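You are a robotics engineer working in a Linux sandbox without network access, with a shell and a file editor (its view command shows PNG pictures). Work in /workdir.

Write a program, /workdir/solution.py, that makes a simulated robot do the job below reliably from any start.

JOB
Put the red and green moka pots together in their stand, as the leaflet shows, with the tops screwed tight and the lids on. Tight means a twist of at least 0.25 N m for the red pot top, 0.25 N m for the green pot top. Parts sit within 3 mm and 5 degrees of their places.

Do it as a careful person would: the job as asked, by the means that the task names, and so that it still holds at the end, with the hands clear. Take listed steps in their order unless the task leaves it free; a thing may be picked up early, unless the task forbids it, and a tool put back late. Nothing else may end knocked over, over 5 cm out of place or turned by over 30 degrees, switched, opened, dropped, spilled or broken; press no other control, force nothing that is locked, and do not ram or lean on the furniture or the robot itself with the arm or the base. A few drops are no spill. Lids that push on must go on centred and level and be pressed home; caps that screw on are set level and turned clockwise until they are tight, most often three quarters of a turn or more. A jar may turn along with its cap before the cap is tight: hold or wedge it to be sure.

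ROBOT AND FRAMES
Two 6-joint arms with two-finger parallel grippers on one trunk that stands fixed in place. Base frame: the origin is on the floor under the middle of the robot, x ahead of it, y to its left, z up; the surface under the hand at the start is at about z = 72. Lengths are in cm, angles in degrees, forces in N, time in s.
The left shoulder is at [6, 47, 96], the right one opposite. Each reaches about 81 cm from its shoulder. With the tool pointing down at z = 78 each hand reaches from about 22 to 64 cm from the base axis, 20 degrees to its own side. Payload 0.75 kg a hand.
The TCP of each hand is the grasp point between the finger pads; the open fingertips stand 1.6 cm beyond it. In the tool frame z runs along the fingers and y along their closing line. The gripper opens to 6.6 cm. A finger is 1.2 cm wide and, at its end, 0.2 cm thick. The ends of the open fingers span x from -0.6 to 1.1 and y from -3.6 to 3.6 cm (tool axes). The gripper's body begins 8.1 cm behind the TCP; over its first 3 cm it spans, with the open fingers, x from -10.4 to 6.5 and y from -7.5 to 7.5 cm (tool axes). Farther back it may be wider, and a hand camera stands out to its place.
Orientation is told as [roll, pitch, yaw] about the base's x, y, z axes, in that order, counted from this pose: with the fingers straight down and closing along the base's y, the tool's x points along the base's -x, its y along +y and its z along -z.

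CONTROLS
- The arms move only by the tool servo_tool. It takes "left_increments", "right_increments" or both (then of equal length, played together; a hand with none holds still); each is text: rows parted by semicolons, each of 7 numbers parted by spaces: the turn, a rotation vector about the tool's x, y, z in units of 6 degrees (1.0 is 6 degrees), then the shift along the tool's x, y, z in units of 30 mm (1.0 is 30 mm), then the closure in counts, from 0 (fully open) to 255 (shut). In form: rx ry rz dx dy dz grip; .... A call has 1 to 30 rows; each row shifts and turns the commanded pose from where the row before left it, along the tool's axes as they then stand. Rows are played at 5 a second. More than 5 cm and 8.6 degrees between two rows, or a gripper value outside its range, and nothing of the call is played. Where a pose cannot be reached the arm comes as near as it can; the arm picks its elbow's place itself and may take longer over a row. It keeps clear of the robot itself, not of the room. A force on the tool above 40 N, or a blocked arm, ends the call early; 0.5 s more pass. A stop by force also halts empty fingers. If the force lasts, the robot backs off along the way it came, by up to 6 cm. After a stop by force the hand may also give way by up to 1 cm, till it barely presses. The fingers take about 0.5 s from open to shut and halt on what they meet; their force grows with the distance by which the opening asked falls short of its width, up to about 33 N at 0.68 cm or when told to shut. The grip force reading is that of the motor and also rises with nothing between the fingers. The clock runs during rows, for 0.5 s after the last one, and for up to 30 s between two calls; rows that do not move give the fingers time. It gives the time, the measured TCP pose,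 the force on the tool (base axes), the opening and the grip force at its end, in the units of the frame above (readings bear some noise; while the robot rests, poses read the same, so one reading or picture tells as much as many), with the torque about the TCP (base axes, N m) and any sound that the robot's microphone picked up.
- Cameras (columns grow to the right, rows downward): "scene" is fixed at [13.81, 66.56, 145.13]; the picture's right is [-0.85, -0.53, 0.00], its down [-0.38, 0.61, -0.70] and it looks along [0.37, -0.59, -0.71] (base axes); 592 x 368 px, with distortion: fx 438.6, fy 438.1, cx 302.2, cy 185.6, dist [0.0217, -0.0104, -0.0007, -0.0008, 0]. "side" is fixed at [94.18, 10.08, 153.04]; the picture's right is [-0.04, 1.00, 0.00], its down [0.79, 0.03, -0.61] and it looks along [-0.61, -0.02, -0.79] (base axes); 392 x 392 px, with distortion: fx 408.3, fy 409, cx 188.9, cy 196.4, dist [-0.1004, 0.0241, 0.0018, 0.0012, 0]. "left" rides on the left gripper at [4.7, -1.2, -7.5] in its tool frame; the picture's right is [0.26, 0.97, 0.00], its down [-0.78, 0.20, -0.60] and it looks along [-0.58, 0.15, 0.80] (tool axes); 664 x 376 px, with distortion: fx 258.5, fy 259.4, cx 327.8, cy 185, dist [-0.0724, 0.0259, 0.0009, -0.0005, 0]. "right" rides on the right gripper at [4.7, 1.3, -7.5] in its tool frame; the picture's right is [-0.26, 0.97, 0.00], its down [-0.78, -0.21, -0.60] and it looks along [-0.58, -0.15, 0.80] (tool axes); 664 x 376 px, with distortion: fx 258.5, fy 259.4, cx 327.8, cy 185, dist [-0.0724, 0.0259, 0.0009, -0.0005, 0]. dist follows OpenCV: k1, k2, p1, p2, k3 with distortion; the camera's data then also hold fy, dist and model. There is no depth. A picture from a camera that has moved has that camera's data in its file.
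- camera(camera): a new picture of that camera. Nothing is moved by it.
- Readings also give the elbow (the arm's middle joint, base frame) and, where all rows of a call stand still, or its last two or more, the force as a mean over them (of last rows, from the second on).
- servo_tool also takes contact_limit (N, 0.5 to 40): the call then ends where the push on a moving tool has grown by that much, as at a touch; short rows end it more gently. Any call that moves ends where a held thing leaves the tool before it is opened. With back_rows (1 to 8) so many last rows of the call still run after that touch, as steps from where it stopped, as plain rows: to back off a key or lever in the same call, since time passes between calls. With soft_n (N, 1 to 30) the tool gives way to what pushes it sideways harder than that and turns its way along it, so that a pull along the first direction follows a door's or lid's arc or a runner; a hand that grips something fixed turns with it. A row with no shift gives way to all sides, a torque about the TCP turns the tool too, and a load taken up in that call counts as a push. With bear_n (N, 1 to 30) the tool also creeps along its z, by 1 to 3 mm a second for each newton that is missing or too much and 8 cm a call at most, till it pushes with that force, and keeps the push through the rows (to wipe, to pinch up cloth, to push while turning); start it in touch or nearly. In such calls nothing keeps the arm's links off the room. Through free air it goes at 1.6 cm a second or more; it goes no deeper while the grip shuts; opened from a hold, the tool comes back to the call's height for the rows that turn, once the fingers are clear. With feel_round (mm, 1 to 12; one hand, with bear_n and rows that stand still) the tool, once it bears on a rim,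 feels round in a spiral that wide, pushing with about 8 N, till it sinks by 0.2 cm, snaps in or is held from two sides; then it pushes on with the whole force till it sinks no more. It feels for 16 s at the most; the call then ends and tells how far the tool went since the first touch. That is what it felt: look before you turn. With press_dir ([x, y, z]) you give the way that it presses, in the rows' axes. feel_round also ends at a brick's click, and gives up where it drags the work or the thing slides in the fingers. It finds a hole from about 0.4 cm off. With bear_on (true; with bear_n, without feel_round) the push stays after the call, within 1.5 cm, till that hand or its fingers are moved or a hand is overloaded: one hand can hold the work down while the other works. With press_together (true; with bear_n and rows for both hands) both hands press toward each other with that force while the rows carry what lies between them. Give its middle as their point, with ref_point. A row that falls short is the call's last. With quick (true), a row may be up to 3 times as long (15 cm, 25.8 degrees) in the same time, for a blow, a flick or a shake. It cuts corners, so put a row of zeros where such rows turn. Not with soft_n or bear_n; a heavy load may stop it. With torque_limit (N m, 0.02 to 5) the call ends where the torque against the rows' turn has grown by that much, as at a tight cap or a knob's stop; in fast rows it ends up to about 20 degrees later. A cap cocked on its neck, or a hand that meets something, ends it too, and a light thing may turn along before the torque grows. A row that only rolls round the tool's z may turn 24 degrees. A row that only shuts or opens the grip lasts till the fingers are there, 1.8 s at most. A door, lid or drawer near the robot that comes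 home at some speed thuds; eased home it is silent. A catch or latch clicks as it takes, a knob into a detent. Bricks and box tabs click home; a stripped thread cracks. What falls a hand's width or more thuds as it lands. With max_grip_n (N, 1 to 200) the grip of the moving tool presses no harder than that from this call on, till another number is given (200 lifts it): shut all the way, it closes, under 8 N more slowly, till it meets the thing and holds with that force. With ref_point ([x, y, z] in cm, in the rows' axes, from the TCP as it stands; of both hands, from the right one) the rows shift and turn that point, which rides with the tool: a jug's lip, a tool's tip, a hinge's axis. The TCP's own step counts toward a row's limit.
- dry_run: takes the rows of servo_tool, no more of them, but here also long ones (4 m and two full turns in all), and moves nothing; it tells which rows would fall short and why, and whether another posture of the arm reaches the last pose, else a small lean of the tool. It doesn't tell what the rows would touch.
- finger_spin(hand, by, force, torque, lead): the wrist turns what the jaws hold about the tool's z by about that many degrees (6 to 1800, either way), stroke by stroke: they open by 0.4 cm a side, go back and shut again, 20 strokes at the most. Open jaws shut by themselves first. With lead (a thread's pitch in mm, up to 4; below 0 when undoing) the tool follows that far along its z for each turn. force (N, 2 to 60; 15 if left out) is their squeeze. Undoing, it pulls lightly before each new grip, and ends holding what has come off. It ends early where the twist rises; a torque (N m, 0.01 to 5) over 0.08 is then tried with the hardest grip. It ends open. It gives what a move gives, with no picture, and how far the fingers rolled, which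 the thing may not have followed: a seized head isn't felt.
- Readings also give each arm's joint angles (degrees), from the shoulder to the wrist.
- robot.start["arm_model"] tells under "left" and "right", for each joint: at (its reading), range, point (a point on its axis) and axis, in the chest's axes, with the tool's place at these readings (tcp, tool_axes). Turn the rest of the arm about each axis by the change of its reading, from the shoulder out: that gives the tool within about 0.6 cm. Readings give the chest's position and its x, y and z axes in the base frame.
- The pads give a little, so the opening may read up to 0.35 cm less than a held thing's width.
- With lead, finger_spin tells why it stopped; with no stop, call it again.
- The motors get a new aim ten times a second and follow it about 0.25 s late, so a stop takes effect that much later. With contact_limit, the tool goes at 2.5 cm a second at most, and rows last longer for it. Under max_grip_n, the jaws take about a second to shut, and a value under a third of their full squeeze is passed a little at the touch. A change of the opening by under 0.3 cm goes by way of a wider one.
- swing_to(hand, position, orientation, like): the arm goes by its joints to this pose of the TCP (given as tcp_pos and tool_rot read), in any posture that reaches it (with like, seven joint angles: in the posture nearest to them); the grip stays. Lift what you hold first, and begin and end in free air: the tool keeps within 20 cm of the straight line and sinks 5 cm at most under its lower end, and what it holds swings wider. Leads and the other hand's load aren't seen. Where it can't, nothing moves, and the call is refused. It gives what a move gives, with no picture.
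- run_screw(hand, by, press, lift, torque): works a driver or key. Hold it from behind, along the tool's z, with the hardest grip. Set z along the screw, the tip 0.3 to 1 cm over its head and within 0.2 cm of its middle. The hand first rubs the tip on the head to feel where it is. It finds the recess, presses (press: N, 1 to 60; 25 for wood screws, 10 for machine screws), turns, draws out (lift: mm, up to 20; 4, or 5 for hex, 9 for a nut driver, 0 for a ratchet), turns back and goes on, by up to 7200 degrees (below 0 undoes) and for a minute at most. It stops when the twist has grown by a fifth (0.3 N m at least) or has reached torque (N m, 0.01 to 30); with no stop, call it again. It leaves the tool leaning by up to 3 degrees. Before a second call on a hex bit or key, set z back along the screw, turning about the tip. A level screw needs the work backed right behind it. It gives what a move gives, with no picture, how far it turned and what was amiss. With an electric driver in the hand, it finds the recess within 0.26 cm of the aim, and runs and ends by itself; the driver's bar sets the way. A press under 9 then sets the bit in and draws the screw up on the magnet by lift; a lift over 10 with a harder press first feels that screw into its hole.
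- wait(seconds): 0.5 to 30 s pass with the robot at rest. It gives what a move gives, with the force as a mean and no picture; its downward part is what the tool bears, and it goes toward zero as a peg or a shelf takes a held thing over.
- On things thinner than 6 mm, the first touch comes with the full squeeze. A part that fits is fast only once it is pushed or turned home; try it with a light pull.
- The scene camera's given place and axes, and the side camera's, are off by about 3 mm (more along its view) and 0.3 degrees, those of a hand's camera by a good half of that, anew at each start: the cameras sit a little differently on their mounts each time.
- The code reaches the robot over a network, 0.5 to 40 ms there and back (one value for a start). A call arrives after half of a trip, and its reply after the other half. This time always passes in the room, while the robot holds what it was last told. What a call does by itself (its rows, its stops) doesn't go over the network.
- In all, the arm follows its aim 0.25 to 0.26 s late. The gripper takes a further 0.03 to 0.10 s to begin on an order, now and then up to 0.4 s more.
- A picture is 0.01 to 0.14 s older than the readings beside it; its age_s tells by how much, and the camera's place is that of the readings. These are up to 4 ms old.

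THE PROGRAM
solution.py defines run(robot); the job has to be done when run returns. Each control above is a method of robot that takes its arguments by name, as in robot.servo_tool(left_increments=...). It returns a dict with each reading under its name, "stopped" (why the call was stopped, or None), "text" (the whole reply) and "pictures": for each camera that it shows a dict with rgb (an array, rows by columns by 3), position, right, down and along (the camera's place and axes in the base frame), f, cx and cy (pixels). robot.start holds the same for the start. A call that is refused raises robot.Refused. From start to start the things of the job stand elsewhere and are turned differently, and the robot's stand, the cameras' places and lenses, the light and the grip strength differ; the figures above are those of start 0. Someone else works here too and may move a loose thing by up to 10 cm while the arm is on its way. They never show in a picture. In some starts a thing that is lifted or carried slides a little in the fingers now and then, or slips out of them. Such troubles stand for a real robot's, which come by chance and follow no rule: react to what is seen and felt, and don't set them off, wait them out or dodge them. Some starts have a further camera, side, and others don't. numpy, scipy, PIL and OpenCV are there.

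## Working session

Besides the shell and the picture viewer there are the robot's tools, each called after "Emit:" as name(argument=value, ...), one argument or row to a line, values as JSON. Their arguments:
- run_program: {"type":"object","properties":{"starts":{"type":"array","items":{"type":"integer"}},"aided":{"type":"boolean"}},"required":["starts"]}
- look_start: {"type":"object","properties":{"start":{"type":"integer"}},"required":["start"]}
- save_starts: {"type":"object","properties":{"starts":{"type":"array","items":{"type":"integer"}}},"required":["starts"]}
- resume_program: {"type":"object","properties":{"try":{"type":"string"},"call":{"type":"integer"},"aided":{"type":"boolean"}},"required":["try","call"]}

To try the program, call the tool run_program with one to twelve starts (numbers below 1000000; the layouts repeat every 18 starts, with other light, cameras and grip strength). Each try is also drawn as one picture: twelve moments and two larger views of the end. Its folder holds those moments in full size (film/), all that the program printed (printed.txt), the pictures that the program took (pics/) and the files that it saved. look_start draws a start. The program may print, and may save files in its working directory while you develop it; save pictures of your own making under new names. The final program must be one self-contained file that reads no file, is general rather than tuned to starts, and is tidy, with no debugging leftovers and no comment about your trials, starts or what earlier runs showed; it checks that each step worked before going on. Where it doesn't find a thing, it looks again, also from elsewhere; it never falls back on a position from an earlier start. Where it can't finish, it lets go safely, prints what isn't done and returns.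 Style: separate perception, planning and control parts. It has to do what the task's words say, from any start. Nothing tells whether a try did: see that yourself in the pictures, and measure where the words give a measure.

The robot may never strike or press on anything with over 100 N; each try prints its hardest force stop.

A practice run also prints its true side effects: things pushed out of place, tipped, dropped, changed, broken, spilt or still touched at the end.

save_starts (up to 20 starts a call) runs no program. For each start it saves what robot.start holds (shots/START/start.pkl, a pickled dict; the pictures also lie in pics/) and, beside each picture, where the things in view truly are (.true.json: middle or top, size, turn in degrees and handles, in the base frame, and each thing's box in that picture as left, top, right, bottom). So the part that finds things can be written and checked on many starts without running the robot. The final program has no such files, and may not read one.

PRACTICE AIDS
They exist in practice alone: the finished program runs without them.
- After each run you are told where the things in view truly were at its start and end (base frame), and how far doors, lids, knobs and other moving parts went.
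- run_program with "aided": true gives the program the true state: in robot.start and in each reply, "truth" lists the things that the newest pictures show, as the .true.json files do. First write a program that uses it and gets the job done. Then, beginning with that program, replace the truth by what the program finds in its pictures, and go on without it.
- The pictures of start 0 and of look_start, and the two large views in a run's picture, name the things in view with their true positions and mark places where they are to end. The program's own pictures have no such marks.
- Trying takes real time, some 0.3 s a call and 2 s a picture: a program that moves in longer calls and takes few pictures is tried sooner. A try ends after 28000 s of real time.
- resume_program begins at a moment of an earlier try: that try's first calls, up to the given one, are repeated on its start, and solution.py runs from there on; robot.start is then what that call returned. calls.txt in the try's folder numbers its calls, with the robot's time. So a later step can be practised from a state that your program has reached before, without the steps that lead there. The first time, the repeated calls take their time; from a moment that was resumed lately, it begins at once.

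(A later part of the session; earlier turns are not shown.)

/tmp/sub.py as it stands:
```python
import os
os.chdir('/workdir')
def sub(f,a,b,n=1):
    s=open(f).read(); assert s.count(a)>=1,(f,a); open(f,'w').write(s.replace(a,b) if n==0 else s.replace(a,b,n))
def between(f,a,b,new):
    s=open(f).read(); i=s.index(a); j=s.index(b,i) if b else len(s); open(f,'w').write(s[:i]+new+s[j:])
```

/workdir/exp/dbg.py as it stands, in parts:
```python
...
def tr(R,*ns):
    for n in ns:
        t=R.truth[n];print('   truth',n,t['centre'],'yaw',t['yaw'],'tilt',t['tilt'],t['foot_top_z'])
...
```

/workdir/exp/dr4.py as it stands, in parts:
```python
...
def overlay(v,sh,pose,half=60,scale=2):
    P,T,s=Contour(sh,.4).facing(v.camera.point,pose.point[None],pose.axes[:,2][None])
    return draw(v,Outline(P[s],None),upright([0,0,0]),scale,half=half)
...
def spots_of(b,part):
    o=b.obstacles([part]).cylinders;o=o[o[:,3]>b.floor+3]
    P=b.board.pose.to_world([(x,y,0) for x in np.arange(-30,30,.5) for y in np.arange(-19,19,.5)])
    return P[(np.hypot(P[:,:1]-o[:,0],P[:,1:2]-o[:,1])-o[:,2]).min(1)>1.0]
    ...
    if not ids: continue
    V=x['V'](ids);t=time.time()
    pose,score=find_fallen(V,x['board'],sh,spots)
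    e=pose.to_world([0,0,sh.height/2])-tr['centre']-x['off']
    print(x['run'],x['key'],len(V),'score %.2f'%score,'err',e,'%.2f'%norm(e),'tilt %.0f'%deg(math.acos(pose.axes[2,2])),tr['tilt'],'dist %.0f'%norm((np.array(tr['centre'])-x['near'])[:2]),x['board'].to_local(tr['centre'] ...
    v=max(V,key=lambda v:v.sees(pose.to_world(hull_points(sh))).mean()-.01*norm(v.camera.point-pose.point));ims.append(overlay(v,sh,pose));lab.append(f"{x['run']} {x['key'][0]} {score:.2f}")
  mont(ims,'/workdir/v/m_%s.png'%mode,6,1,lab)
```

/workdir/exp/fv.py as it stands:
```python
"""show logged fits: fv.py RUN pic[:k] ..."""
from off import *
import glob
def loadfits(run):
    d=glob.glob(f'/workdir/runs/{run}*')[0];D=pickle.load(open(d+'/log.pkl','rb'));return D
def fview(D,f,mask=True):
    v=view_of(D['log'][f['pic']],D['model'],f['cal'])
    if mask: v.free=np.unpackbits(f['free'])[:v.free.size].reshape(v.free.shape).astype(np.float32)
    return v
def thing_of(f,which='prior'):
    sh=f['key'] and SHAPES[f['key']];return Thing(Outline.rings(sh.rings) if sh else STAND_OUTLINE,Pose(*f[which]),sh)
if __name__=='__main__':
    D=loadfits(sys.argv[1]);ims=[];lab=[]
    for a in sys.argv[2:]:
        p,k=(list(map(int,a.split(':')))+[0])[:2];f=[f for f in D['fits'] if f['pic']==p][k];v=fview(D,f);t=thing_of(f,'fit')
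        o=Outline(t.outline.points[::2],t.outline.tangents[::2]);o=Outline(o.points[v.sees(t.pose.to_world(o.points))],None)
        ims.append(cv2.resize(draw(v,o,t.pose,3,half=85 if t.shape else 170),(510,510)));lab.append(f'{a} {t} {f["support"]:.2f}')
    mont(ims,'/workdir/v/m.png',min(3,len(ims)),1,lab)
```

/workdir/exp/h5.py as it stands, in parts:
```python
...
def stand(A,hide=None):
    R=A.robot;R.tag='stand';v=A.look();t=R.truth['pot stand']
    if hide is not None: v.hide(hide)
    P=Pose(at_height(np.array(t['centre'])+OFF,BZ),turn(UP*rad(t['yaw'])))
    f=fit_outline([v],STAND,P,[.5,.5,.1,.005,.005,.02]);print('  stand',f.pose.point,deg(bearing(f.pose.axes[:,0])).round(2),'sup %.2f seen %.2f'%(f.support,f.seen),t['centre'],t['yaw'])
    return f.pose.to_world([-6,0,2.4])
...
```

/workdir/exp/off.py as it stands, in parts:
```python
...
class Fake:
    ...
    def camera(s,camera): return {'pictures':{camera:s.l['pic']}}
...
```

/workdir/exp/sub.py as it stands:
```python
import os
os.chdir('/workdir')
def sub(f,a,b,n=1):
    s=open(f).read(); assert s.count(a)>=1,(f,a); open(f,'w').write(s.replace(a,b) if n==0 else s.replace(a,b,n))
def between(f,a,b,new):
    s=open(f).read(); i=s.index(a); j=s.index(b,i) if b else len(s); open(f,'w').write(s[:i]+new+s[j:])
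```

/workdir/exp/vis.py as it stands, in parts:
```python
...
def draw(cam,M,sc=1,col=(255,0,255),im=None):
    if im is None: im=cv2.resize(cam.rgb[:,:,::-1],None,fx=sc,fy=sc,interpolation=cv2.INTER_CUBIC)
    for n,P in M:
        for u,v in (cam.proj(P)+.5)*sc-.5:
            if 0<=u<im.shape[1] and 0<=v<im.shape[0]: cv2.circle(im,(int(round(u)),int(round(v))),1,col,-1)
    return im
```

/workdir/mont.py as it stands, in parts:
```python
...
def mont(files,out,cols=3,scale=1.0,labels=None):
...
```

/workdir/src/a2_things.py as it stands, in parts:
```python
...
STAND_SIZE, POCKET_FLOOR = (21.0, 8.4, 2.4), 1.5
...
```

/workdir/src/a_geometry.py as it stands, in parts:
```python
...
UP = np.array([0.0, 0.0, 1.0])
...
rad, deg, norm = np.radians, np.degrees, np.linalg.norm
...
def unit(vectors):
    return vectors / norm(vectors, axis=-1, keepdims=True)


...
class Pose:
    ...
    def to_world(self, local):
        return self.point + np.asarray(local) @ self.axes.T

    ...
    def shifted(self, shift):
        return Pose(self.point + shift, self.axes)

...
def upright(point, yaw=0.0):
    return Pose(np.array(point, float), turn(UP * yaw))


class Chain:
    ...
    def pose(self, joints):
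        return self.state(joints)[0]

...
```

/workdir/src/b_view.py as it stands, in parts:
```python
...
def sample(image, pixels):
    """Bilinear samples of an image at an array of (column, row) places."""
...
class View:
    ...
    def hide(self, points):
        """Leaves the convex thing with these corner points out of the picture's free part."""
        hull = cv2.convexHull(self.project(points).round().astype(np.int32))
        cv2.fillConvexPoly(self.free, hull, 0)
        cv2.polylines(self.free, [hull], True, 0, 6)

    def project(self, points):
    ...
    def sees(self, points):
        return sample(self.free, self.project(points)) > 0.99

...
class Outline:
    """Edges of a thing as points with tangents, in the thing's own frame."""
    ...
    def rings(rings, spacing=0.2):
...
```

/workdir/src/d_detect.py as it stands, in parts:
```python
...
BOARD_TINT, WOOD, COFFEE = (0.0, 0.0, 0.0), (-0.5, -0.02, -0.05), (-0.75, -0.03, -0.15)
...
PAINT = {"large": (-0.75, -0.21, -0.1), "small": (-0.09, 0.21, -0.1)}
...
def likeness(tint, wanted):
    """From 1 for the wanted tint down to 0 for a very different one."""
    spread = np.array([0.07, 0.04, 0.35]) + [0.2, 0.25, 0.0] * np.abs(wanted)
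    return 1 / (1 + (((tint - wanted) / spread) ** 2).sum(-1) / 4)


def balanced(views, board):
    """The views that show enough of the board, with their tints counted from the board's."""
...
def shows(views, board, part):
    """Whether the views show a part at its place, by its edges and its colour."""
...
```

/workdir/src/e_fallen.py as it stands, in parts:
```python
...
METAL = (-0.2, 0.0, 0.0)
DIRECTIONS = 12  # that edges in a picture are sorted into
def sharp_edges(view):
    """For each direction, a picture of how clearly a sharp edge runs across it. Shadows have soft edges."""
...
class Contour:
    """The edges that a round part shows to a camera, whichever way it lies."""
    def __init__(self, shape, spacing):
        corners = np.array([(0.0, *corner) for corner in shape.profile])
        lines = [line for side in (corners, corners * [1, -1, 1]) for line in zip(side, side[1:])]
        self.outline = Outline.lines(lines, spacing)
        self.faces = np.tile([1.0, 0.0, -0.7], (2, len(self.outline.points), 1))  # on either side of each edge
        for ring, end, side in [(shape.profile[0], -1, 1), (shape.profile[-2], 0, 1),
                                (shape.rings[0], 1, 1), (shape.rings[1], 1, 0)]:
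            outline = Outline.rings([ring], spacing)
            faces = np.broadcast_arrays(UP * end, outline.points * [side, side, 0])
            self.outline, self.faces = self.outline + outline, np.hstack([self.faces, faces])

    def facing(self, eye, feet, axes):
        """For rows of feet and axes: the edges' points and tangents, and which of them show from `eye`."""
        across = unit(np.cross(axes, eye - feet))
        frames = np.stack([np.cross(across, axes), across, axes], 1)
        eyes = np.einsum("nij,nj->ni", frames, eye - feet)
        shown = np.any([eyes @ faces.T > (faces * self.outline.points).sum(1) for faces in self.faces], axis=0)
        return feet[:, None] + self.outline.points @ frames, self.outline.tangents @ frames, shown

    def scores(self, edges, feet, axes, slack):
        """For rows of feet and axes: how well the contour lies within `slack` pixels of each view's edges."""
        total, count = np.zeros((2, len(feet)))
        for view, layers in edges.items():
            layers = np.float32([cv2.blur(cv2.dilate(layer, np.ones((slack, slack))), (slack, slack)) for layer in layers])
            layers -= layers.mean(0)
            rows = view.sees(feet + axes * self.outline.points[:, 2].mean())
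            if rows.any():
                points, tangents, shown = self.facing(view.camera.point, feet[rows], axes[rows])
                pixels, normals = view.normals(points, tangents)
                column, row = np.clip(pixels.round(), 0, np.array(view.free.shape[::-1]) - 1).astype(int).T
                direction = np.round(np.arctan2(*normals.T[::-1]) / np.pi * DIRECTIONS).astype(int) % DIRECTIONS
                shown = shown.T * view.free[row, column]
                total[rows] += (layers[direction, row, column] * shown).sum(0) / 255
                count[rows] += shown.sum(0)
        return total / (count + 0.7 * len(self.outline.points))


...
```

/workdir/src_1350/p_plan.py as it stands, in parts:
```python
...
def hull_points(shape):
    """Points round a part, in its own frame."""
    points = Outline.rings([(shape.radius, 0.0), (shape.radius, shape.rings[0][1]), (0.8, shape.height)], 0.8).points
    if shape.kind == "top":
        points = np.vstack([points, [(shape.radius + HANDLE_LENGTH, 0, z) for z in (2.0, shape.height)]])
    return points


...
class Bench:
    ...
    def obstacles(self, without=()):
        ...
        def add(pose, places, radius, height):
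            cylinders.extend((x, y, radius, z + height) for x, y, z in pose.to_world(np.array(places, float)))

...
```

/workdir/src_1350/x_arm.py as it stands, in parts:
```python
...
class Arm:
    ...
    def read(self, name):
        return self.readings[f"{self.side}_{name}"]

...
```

View /workdir/v/m_near.png

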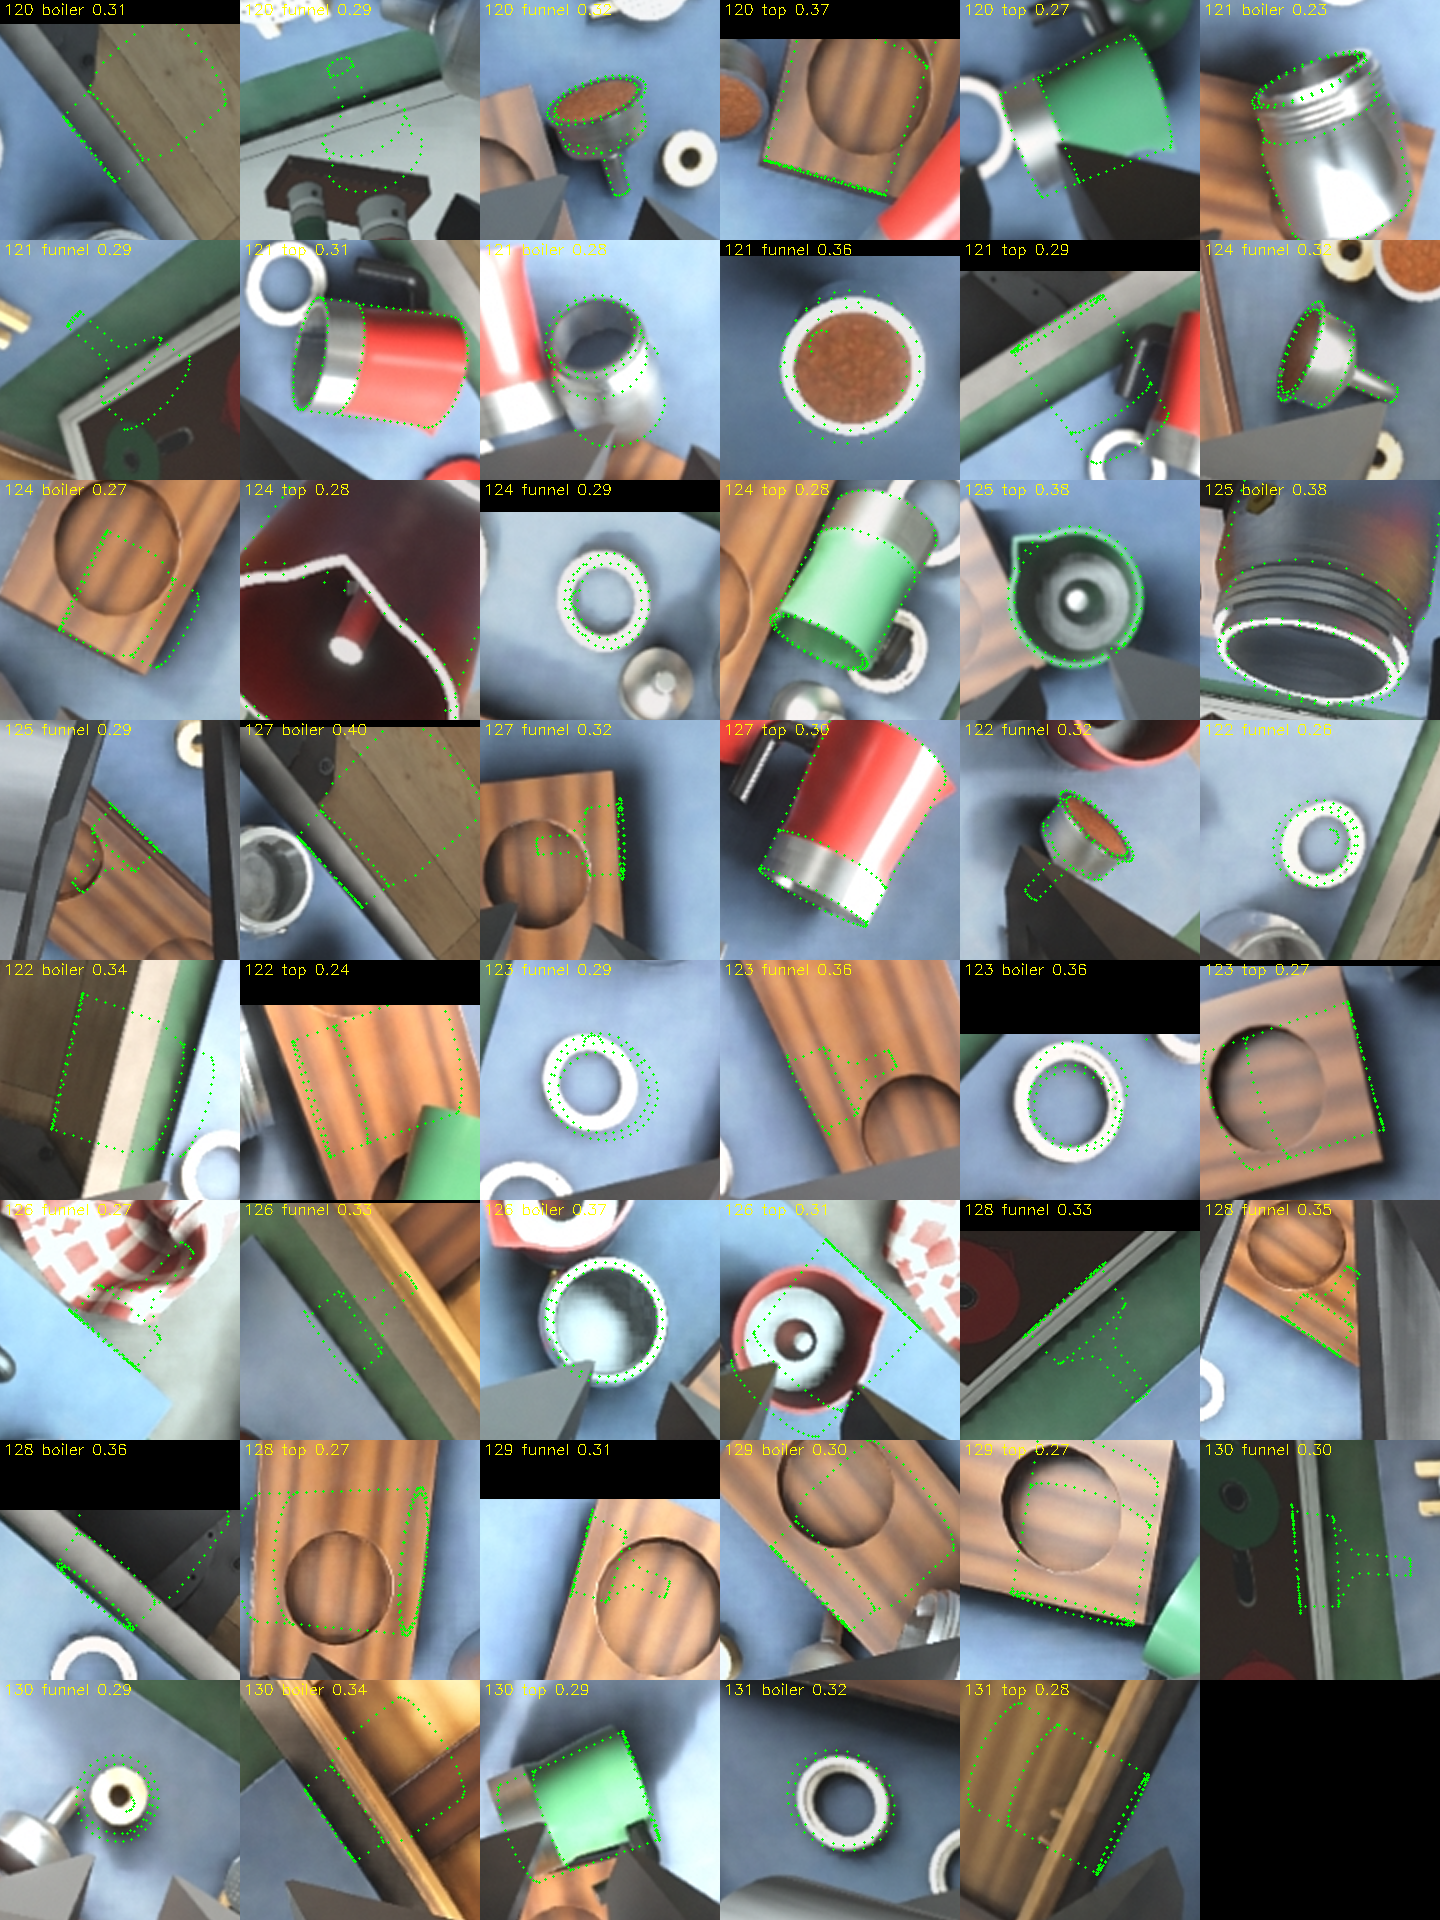

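```bash
cd /workdir; python3 - <<'E'
import sys;sys.path.insert(0,'exp')
from sub import *
f='src/e_fallen.py'
s=open(f).read()
i=s.index('    def scores(')
s=s[:i]+'''    def scores(self, edges, middles, axes, slack):
        """For rows of middles and axes: how well the contour lies within `slack` pixels of the views' edges.

        It counts for more where edges of all directions agree.
        """
        hits, lengths = np.zeros((2, len(middles), DIRECTIONS))
        for view, layers in edges.items():
            rows = np.flatnonzero(view.sees(middles))
            if len(rows):
                box = np.ones((slack, slack))
                layers = np.float32([cv2.blur(cv2.dilate(layer, box), box.shape) for layer in layers]) / 255
                points, tangents, shown = self.facing(view.camera.point, middles[rows], axes[rows])
                pixels = view.project(points)
                step_x, step_y = (view.project(points + 0.1 * tangents) - pixels).T
                column, row = np.clip(pixels.round(), 0, np.array(view.free.shape[::-1]) - 1).astype(int).T
                direction = np.round(np.arctan2(step_x, -step_y) / np.pi * DIRECTIONS).astype(int) % DIRECTIONS
                length = shown.T * view.free[row, column] * np.hypot(step_x, step_y)
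                np.add.at(hits, (rows, direction), length * (layers - layers.mean(0))[direction, row, column])
                np.add.at(lengths, (rows, direction), length)
        return np.sqrt(hits.clip(0) * lengths).sum(1) / (lengths.sum(1) + 0.5 * len(self.outline.points))


def colour_merits(marks, places):
    """How well the colours that the views show at each place fit."""
    seen = np.array([view.sees(places) for view in marks])
    return (seen * [sample(mark, view.project(places)) for view, mark in marks.items()]).sum(0) / (seen.sum(0) + 0.5)


def colour_marks(view, tint):
    """A picture of where the view shows this tint, and neither the board nor the stand."""
    hue = view.tint * [1, 1, 0]
    fits = [likeness(hue, np.multiply(wanted, [1, 1, 0])) ** 2 for wanted in (tint, BOARD_TINT, WOOD)]
    return cv2.blur(np.float32(fits[0] / (sum(fits) + 0.1)), (21, 21))


def find_fallen(views, board, shape, spots):
    """The pose of a part that lies any way up, over one of the spots, and how well it shows."""
    views, random = balanced(views, board), np.random.default_rng(0)
    marks = {view: colour_marks(view, PAINT[shape.size] if shape.kind == "top" else METAL) for view in views}
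    spots = spots[np.argsort(-colour_merits(marks, spots + UP * shape.radius))[:400]]
    middles = random.choice(spots, 30000)
    axes = unit(random.normal(size=middles.shape))
    middles[:, 2] += np.max([radius * norm(axes[:, :2], axis=1) + (shape.height * 0.6 - height) * axes[:, 2]
                             for radius, height in shape.profile], axis=0)
    middles[::3, 2] += random.uniform(0.0, STAND_SIZE[2], len(middles[::3]))
    contour, edges = Contour(shape, 1.0), {view: sharp_edges(view) for view in views}
    scores = contour.scores(edges, middles, axes, 7) * colour_merits(marks, middles) ** 0.3
    for slack, count in ((7, 300), (5, 150), (5, 70), (3, 30), (3, 15), (1, 8), (1, 4), (1, 2)):
        best, stray = np.repeat(np.argsort(-scores)[:count], 30), np.tile(np.linspace(0, slack + 1, 30), count)[:, None]
        middles, axes = random.normal(middles[best], 0.06 * stray), unit(random.normal(axes[best], 0.03 * stray))
        scores = (contour.scores(edges, middles, axes, slack) * colour_merits(marks, middles) ** 0.3).reshape(count, -1)
        scores = np.where(scores == scores.max(1, keepdims=True), scores, -1).ravel()
    middle, axis = middles[scores.argmax()], axes[scores.argmax()]
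    across = unit(np.cross(UP, axis))
    return Pose(middle - axis * shape.height * 0.6, np.c_[np.cross(across, axis), across, axis]), scores.max()
'''
s=s.replace('''            self.outline, self.faces = self.outline + outline, np.hstack([self.faces, faces])
''','''            self.outline, self.faces = self.outline + outline, np.hstack([self.faces, faces])
        self.outline = self.outline.shifted(-UP * 0.6 * shape.height)
''')
open(f,'w').write(s)
f='exp/dr4.py'
sub(f,"pose.point[None]","pose.to_world([[0,0,.6*sh.height]])")
sub(f,"np.arange(-30,30,.5) for y in np.arange(-19,19,.5)","np.arange(-27,27,.5) for y in np.arange(-16,16,.5)")
sub(f,"V=x['V'](ids);t=time.time()","""V=x['V'](ids);t=time.time()
    for X,Y,r,top in b.obstacles([b.stand,b.parts[sh]]).cylinders:
        for v in V: v.hide(Outline.rings([(r,b.floor),(r,min(top,b.floor+1))]).points+[X,Y,0])""")
sub(f,"    print(x['run']","    ok=norm(e)<(2.2 if sh.kind=='top' else .7) and abs(deg(math.acos(pose.axes[2,2]))-tr['tilt'])<7;N=globals().setdefault('N',[0,0]);N[int(ok)]+=1\n    print('ok ' if ok else 'BAD',x['run']")
sub(f,"    v=max(V","    if ok: continue\n    v=max(V")
sub(f,"lab.append(f\"{x['run']} {x['key'][0]} {score:.2f}\")","lab.append(f\"{x['run']} {x['key'][0]} {score:.2f}\");c=tr['centre']+x['off'];v=max(V,key=lambda v:v.sees(c+hull_points(sh)-UP*3).mean());ims.append(draw(v,Outline(c[None],None),upright([0,0,0]),2,half=60));lab.append('true %d'%tr['tilt'])")
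sub(f,"  mont(ims","  print(N);mont(ims")
E
cd exp; export OMP_NUM_THREADS=1; (timeout 560 python3 dr4.py 035 all boiler funnel top > /tmp/a.txt 2>&1 &) ; timeout 560 python3 dr4.py '03[45]' near boiler funnel top | cut -c1-150; sleep 100; cat /tmp/a.txt
```

```text
BAD 120 ('boiler', 'small') 5 score 0.33 err [ 0.41 -0.56  1.33] 1.50 tilt 88 90 dist 7 [17.  1.  3.] 2.7s
ok  120 ('funnel', 'small') 5 score 0.47 err [-0.14  0.1   0.03] 0.18 tilt 67 65 dist 4 [ 18. -16.   2.] 3.6s
ok  120 ('funnel', 'large') 5 score 0.40 err [-0.03  0.11  0.16] 0.19 tilt 65 65 dist 2 [ 6. -8.  2.] 3.7s
ok  120 ('top', 'large') 5 score 0.43 err [0.89 0.22 1.4 ] 1.68 tilt 63 63 dist 6 [11.  5.  4.] 3.5s
ok  120 ('top', 'small') 5 score 0.37 err [-0.27  1.52  0.12] 1.54 tilt 87 89 dist 7 [-19.   7.   2.] 3.7s
ok  121 ('boiler', 'large') 5 score 0.39 err [-0.12  0.03 -0.12] 0.17 tilt 72 73 dist 5 [5. 1. 5.] 3.6s
BAD 121 ('funnel', 'large') 5 score 0.33 err [-0.2  -0.33  0.58] 0.70 tilt 74 65 dist 2 [ -2. -12.   1.] 3.1s
BAD 121 ('top', 'large') 5 score 0.45 err [0.77 1.13 0.57] 1.49 tilt 81 89 dist 9 [10. 12.  2.] 4.2s
ok  121 ('boiler', 'small') 5 score 0.43 err [-0.22 -0.03  0.49] 0.54 tilt 33 38 dist 1 [12.  5.  3.] 3.7s
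BAD 121 ('funnel', 'small') 5 score 0.34 err [-1.56 -6.45  0.71] 6.67 tilt 58 0 dist 0 [-21.  -8.   2.] 3.6s
ok  121 ('top', 'small') 5 score 0.35 err [-0.94  1.45 -0.98] 1.98 tilt 85 90 dist 6 [9. 1. 6.] 2.3s
ok  124 ('funnel', 'large') 5 score 0.46 err [ 0.16 -0.11  0.1 ] 0.21 tilt 66 65 dist 2 [ -1. -11.   1.] 4.2s
BAD 124 ('boiler', 'small') 5 score 0.31 err [-16.96  -1.23  -0.18] 17.00 tilt 61 90 dist 8 [16. -4.  3.] 2.9s
BAD 124 ('top', 'large') 5 score 0.32 err [-3.07 -1.82  1.56] 3.89 tilt 9 19 dist 1 [15.  1.  5.] 2.2s
BAD 124 ('funnel', 'small') 5 score 0.38 err [-0.58  0.2  -2.05] 2.14 tilt 22 180 dist 6 [8. 8. 2.] 2.2s
ok  124 ('top', 'small') 5 score 0.40 err [ 1.48 -0.33  0.33] 1.55 tilt 87 86 dist 9 [2. 8. 2.] 2.2s
ok  125 ('top', 'small') 5 score 0.42 err [1.44 0.41 0.07] 1.49 tilt 4 0 dist 1 [-14.   4.   3.] 2.4s
ok  125 ('boiler', 'large') 5 score 0.48 err [ 0.04 -0.05  0.19] 0.20 tilt 2 0 dist 1 [13.  3.  3.] 2.0s
ok  125 ('funnel', 'small') 5 score 0.40 err [0.03 0.2  0.5 ] 0.54 tilt 78 81 dist 3 [15. -7.  2.] 2.6s
ok  127 ('boiler', 'large') 5 score 0.34 err [-0.39 -0.18  0.53] 0.68 tilt 90 90 dist 4 [14.  8.  3.] 2.4s
BAD 127 ('funnel', 'small') 5 score 0.35 err [6.51 8.51 1.75] 10.86 tilt 136 74 dist 4 [-3. -9.  1.] 2.6s
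ok  127 ('top', 'large') 5 score 0.42 err [ 1.23 -0.18  0.61] 1.38 tilt 86 89 dist 7 [18.  6.  3.] 2.4s
ok  122 ('funnel', 'large') 4 score 0.40 err [ 0.05 -0.19  0.64] 0.67 tilt 65 65 dist 3 [18. -8.  1.] 1.8s
BAD 122 ('funnel', 'small') 4 score 0.39 err [-8.8   3.41  3.15] 9.95 tilt 18 65 dist 2 [10.  2.  1.] 1.9s
BAD 122 ('boiler', 'large') 4 score 0.32 err [-6.58 11.22  0.63] 13.03 tilt 75 90 dist 8 [-1.  6.  3.] 1.7s
ok  122 ('top', 'small') 4 score 0.39 err [-0.28  0.84 -1.75] 1.96 tilt 75 79 dist 5 [-11.  -3.   6.] 1.4s
BAD 123 ('funnel', 'large') 4 score 0.34 err [ 0.84 -1.28 -0.16] 1.54 tilt 103 180 dist 11 [14.  2.  2.] 1.4s
BAD 123 ('funnel', 'small') 4 score 0.38 err [ 0.73  0.18 -1.03] 1.28 tilt 12 180 dist 9 [-9.  9.  2.] 1.6s
BAD 123 ('boiler', 'small') 4 score 0.29 err [-0.27 20.92  1.46] 20.97 tilt 74 90 dist 9 [-19.   7.   2.] 1.6s
ok  123 ('top', 'small') 4 score 0.42 err [-1.66 -0.62  0.3 ] 1.79 tilt 85 89 dist 7 [-15.  -8.   2.] 1.7s
ok  126 ('funnel', 'large') 4 score 0.29 err [-0.01  0.21  0.31] 0.37 tilt 67 65 dist 3 [ 17. -11.   2.] 1.6s
BAD 126 ('funnel', 'small') 4 score 0.31 err [ -1.78 -10.75   0.44] 10.90 tilt 99 65 dist 2 [-18.  -8.   2.] 1.9s
ok  126 ('boiler', 'large') 4 score 0.42 err [-0.12  0.08  0.6 ] 0.62 tilt 5 0 dist 1 [16.  3.  3.] 1.7s
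BAD 126 ('top', 'large') 4 score 0.31 err [ 0.31  1.49 -0.3 ] 1.56 tilt 10 2 dist 2 [20. -0.  4.] 2.0s
BAD 128 ('funnel', 'large') 4 score 0.31 err [ 5.36 11.97  0.18] 13.11 tilt 73 65 dist 3 [-7. -7.  2.] 1.9s
ok  128 ('funnel', 'small') 4 score 0.35 err [ 0.06 -0.04 -0.21] 0.23 tilt 67 65 dist 3 [ 2. -7.  2.] 1.7s
ok  128 ('boiler', 'large') 4 score 0.39 err [-0.53  0.22 -0.23] 0.62 tilt 5 0 dist 2 [ 9. 11.  3.] 1.7s
BAD 128 ('top', 'large') 4 score 0.28 err [-0.7   0.6   0.57] 1.09 tilt 69 98 dist 6 [12. -6.  3.] 1.9s
BAD 129 ('funnel', 'small') 4 score 0.30 err [5.98 4.81 1.27] 7.78 tilt 58 66 dist 0 [-2. -6.  1.] 1.9s
BAD 129 ('boiler', 'large') 4 score 0.36 err [-0.53  0.93 -1.4 ] 1.76 tilt 83 74 dist 6 [ 4. -1.  5.] 1.7s
BAD 129 ('top', 'small') 4 score 0.37 err [ 1.61 -0.2   0.94] 1.88 tilt 81 89 dist 7 [-15.   6.   2.] 1.8s
BAD 130 ('funnel', 'large') 4 score 0.30 err [  7.49 -10.68   1.16] 13.10 tilt 70 65 dist 2 [-3. -8.  1.] 1.8s
BAD 130 ('funnel', 'small') 4 score 0.26 err [ 2.18 10.74 -3.06] 11.38 tilt 73 47 dist 1 [-5. -3.  3.] 1.8s
BAD 130 ('boiler', 'small') 4 score 0.34 err [ 2.22 -9.13  0.72] 9.42 tilt 73 90 dist 4 [-18.  -6.   2.] 1.8s
BAD 130 ('top', 'small') 4 score 0.41 err [ 0.01 -1.18 -0.07] 1.18 tilt 70 89 dist 4 [-13.   2.   4.] 1.8s
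BAD 131 ('boiler', 'small') 4 score 0.42 err [9.52 0.02 0.95] 9.57 tilt 145 90 dist 9 [-19.   8.   2.] 2.4s
BAD 131 ('top', 'small') 4 score 0.32 err [ 8.38 -1.09  4.65] 9.64 tilt 54 89 dist 7 [-15.  -5.   2.] 1.7s
[26, 21]
ok  122 ('funnel', 'large') 26 score 0.48 err [ 0.24 -0.01  0.05] 0.24 tilt 65 65 dist 3 [18. -8.  1.] 9.8s
BAD 122 ('funnel', 'small') 26 score 0.42 err [-0.98 -7.85 -0.49] 7.92 tilt 87 65 dist 2 [10.  2.  1.] 8.9s
ok  122 ('boiler', 'large') 26 score 0.46 err [ 0.04 -0.05 -0.07] 0.10 tilt 91 90 dist 8 [-1.  6.  3.] 10.3s
ok  122 ('top', 'small') 26 score 0.57 err [-0.57  0.67 -1.26] 1.54 tilt 78 79 dist 5 [-11.  -3.   6.] 11.6s
BAD 123 ('funnel', 'large') 26 score 0.38 err [13.83  1.35 -0.76] 13.92 tilt 51 180 dist 11 [14.  2.  2.] 7.7s
BAD 123 ('funnel', 'small') 26 score 0.44 err [-0.33 -0.24 -2.55] 2.58 tilt 11 180 dist 9 [-9.  9.  2.] 5.7s
ok  123 ('boiler', 'small') 26 score 0.45 err [-0.09  0.03  0.2 ] 0.22 tilt 88 90 dist 9 [-19.   7.   2.] 5.7s
ok  123 ('top', 'small') 26 score 0.51 err [-1.58 -0.49 -0.06] 1.66 tilt 87 89 dist 7 [-15.  -8.   2.] 6.8s
ok  126 ('funnel', 'large') 26 score 0.44 err [-0.02  0.04  0.16] 0.17 tilt 64 65 dist 3 [ 17. -11.   2.] 5.9s
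ok  126 ('funnel', 'small') 26 score 0.46 err [ 0.11  0.1  -0.07] 0.16 tilt 65 65 dist 2 [-18.  -8.   2.] 6.7s
ok  126 ('boiler', 'large') 26 score 0.58 err [0.03 0.12 0.09] 0.15 tilt 3 0 dist 1 [16.  3.  3.] 6.1s
ok  126 ('top', 'large') 26 score 0.45 err [ 0.73  1.43 -0.08] 1.61 tilt 1 2 dist 2 [20. -0.  4.] 7.0s
ok  128 ('funnel', 'large') 26 score 0.44 err [0.19 0.14 0.15] 0.28 tilt 69 65 dist 3 [-7. -7.  2.] 5.9s
ok  128 ('funnel', 'small') 26 score 0.46 err [ 0.04 -0.05  0.  ] 0.07 tilt 66 65 dist 3 [ 2. -7.  2.] 5.9s
ok  128 ('boiler', 'large') 26 score 0.53 err [-0.01 -0.07 -0.11] 0.13 tilt 1 0 dist 2 [ 9. 11.  3.] 6.6s
BAD 128 ('top', 'large') 26 score 0.45 err [0.85 1.46 0.09] 1.69 tilt 85 98 dist 6 [12. -6.  3.] 8.4s
BAD 129 ('funnel', 'large') 22 score 0.41 err [ 0.97 14.49 -0.79] 14.54 tilt 54 81 dist 4 [  1. -11.   2.] 5.8s
BAD 129 ('funnel', 'small') 26 score 0.43 err [ 6.29 17.51 -0.73] 18.62 tilt 54 66 dist 0 [-2. -6.  1.] 6.7s
ok  129 ('boiler', 'large') 26 score 0.51 err [-0.07  0.02  0.02] 0.08 tilt 74 74 dist 6 [ 4. -1.  5.] 7.8s
ok  129 ('top', 'small') 26 score 0.54 err [ 1.49 -0.47  0.64] 1.69 tilt 88 89 dist 7 [-15.   6.   2.] 7.5s
BAD 130 ('funnel', 'large') 26 score 0.42 err [ 4.22 19.2  -0.61] 19.66 tilt 53 65 dist 2 [-3. -8.  1.] 5.6s
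BAD 130 ('funnel', 'small') 26 score 0.46 err [10.05 20.58 -2.35] 23.02 tilt 54 47 dist 1 [-5. -3.  3.] 5.3s
ok  130 ('boiler', 'small') 26 score 0.48 err [ 0.11 -0.03 -0.05] 0.13 tilt 91 90 dist 4 [-18.  -6.   2.] 6.8s
ok  130 ('top', 'small') 26 score 0.56 err [ 0.29 -1.12 -1.11] 1.61 tilt 89 89 dist 4 [-13.   2.   4.] 7.4s
BAD 131 ('funnel', 'large') 22 score 0.45 err [ 4.04 27.65  0.  ] 27.95 tilt 52 65 dist 0 [-18. -11.   1.] 5.7s
ok  131 ('boiler', 'small') 26 score 0.45 err [ 0.35 -0.    0.24] 0.42 tilt 84 90 dist 9 [-19.   8.   2.] 5.9s
ok  131 ('top', 'small') 26 score 0.54 err [-1.25 -0.81  0.61] 1.61 tilt 92 89 dist 7 [-15.  -5.   2.] 8.6s
[9, 18]
```

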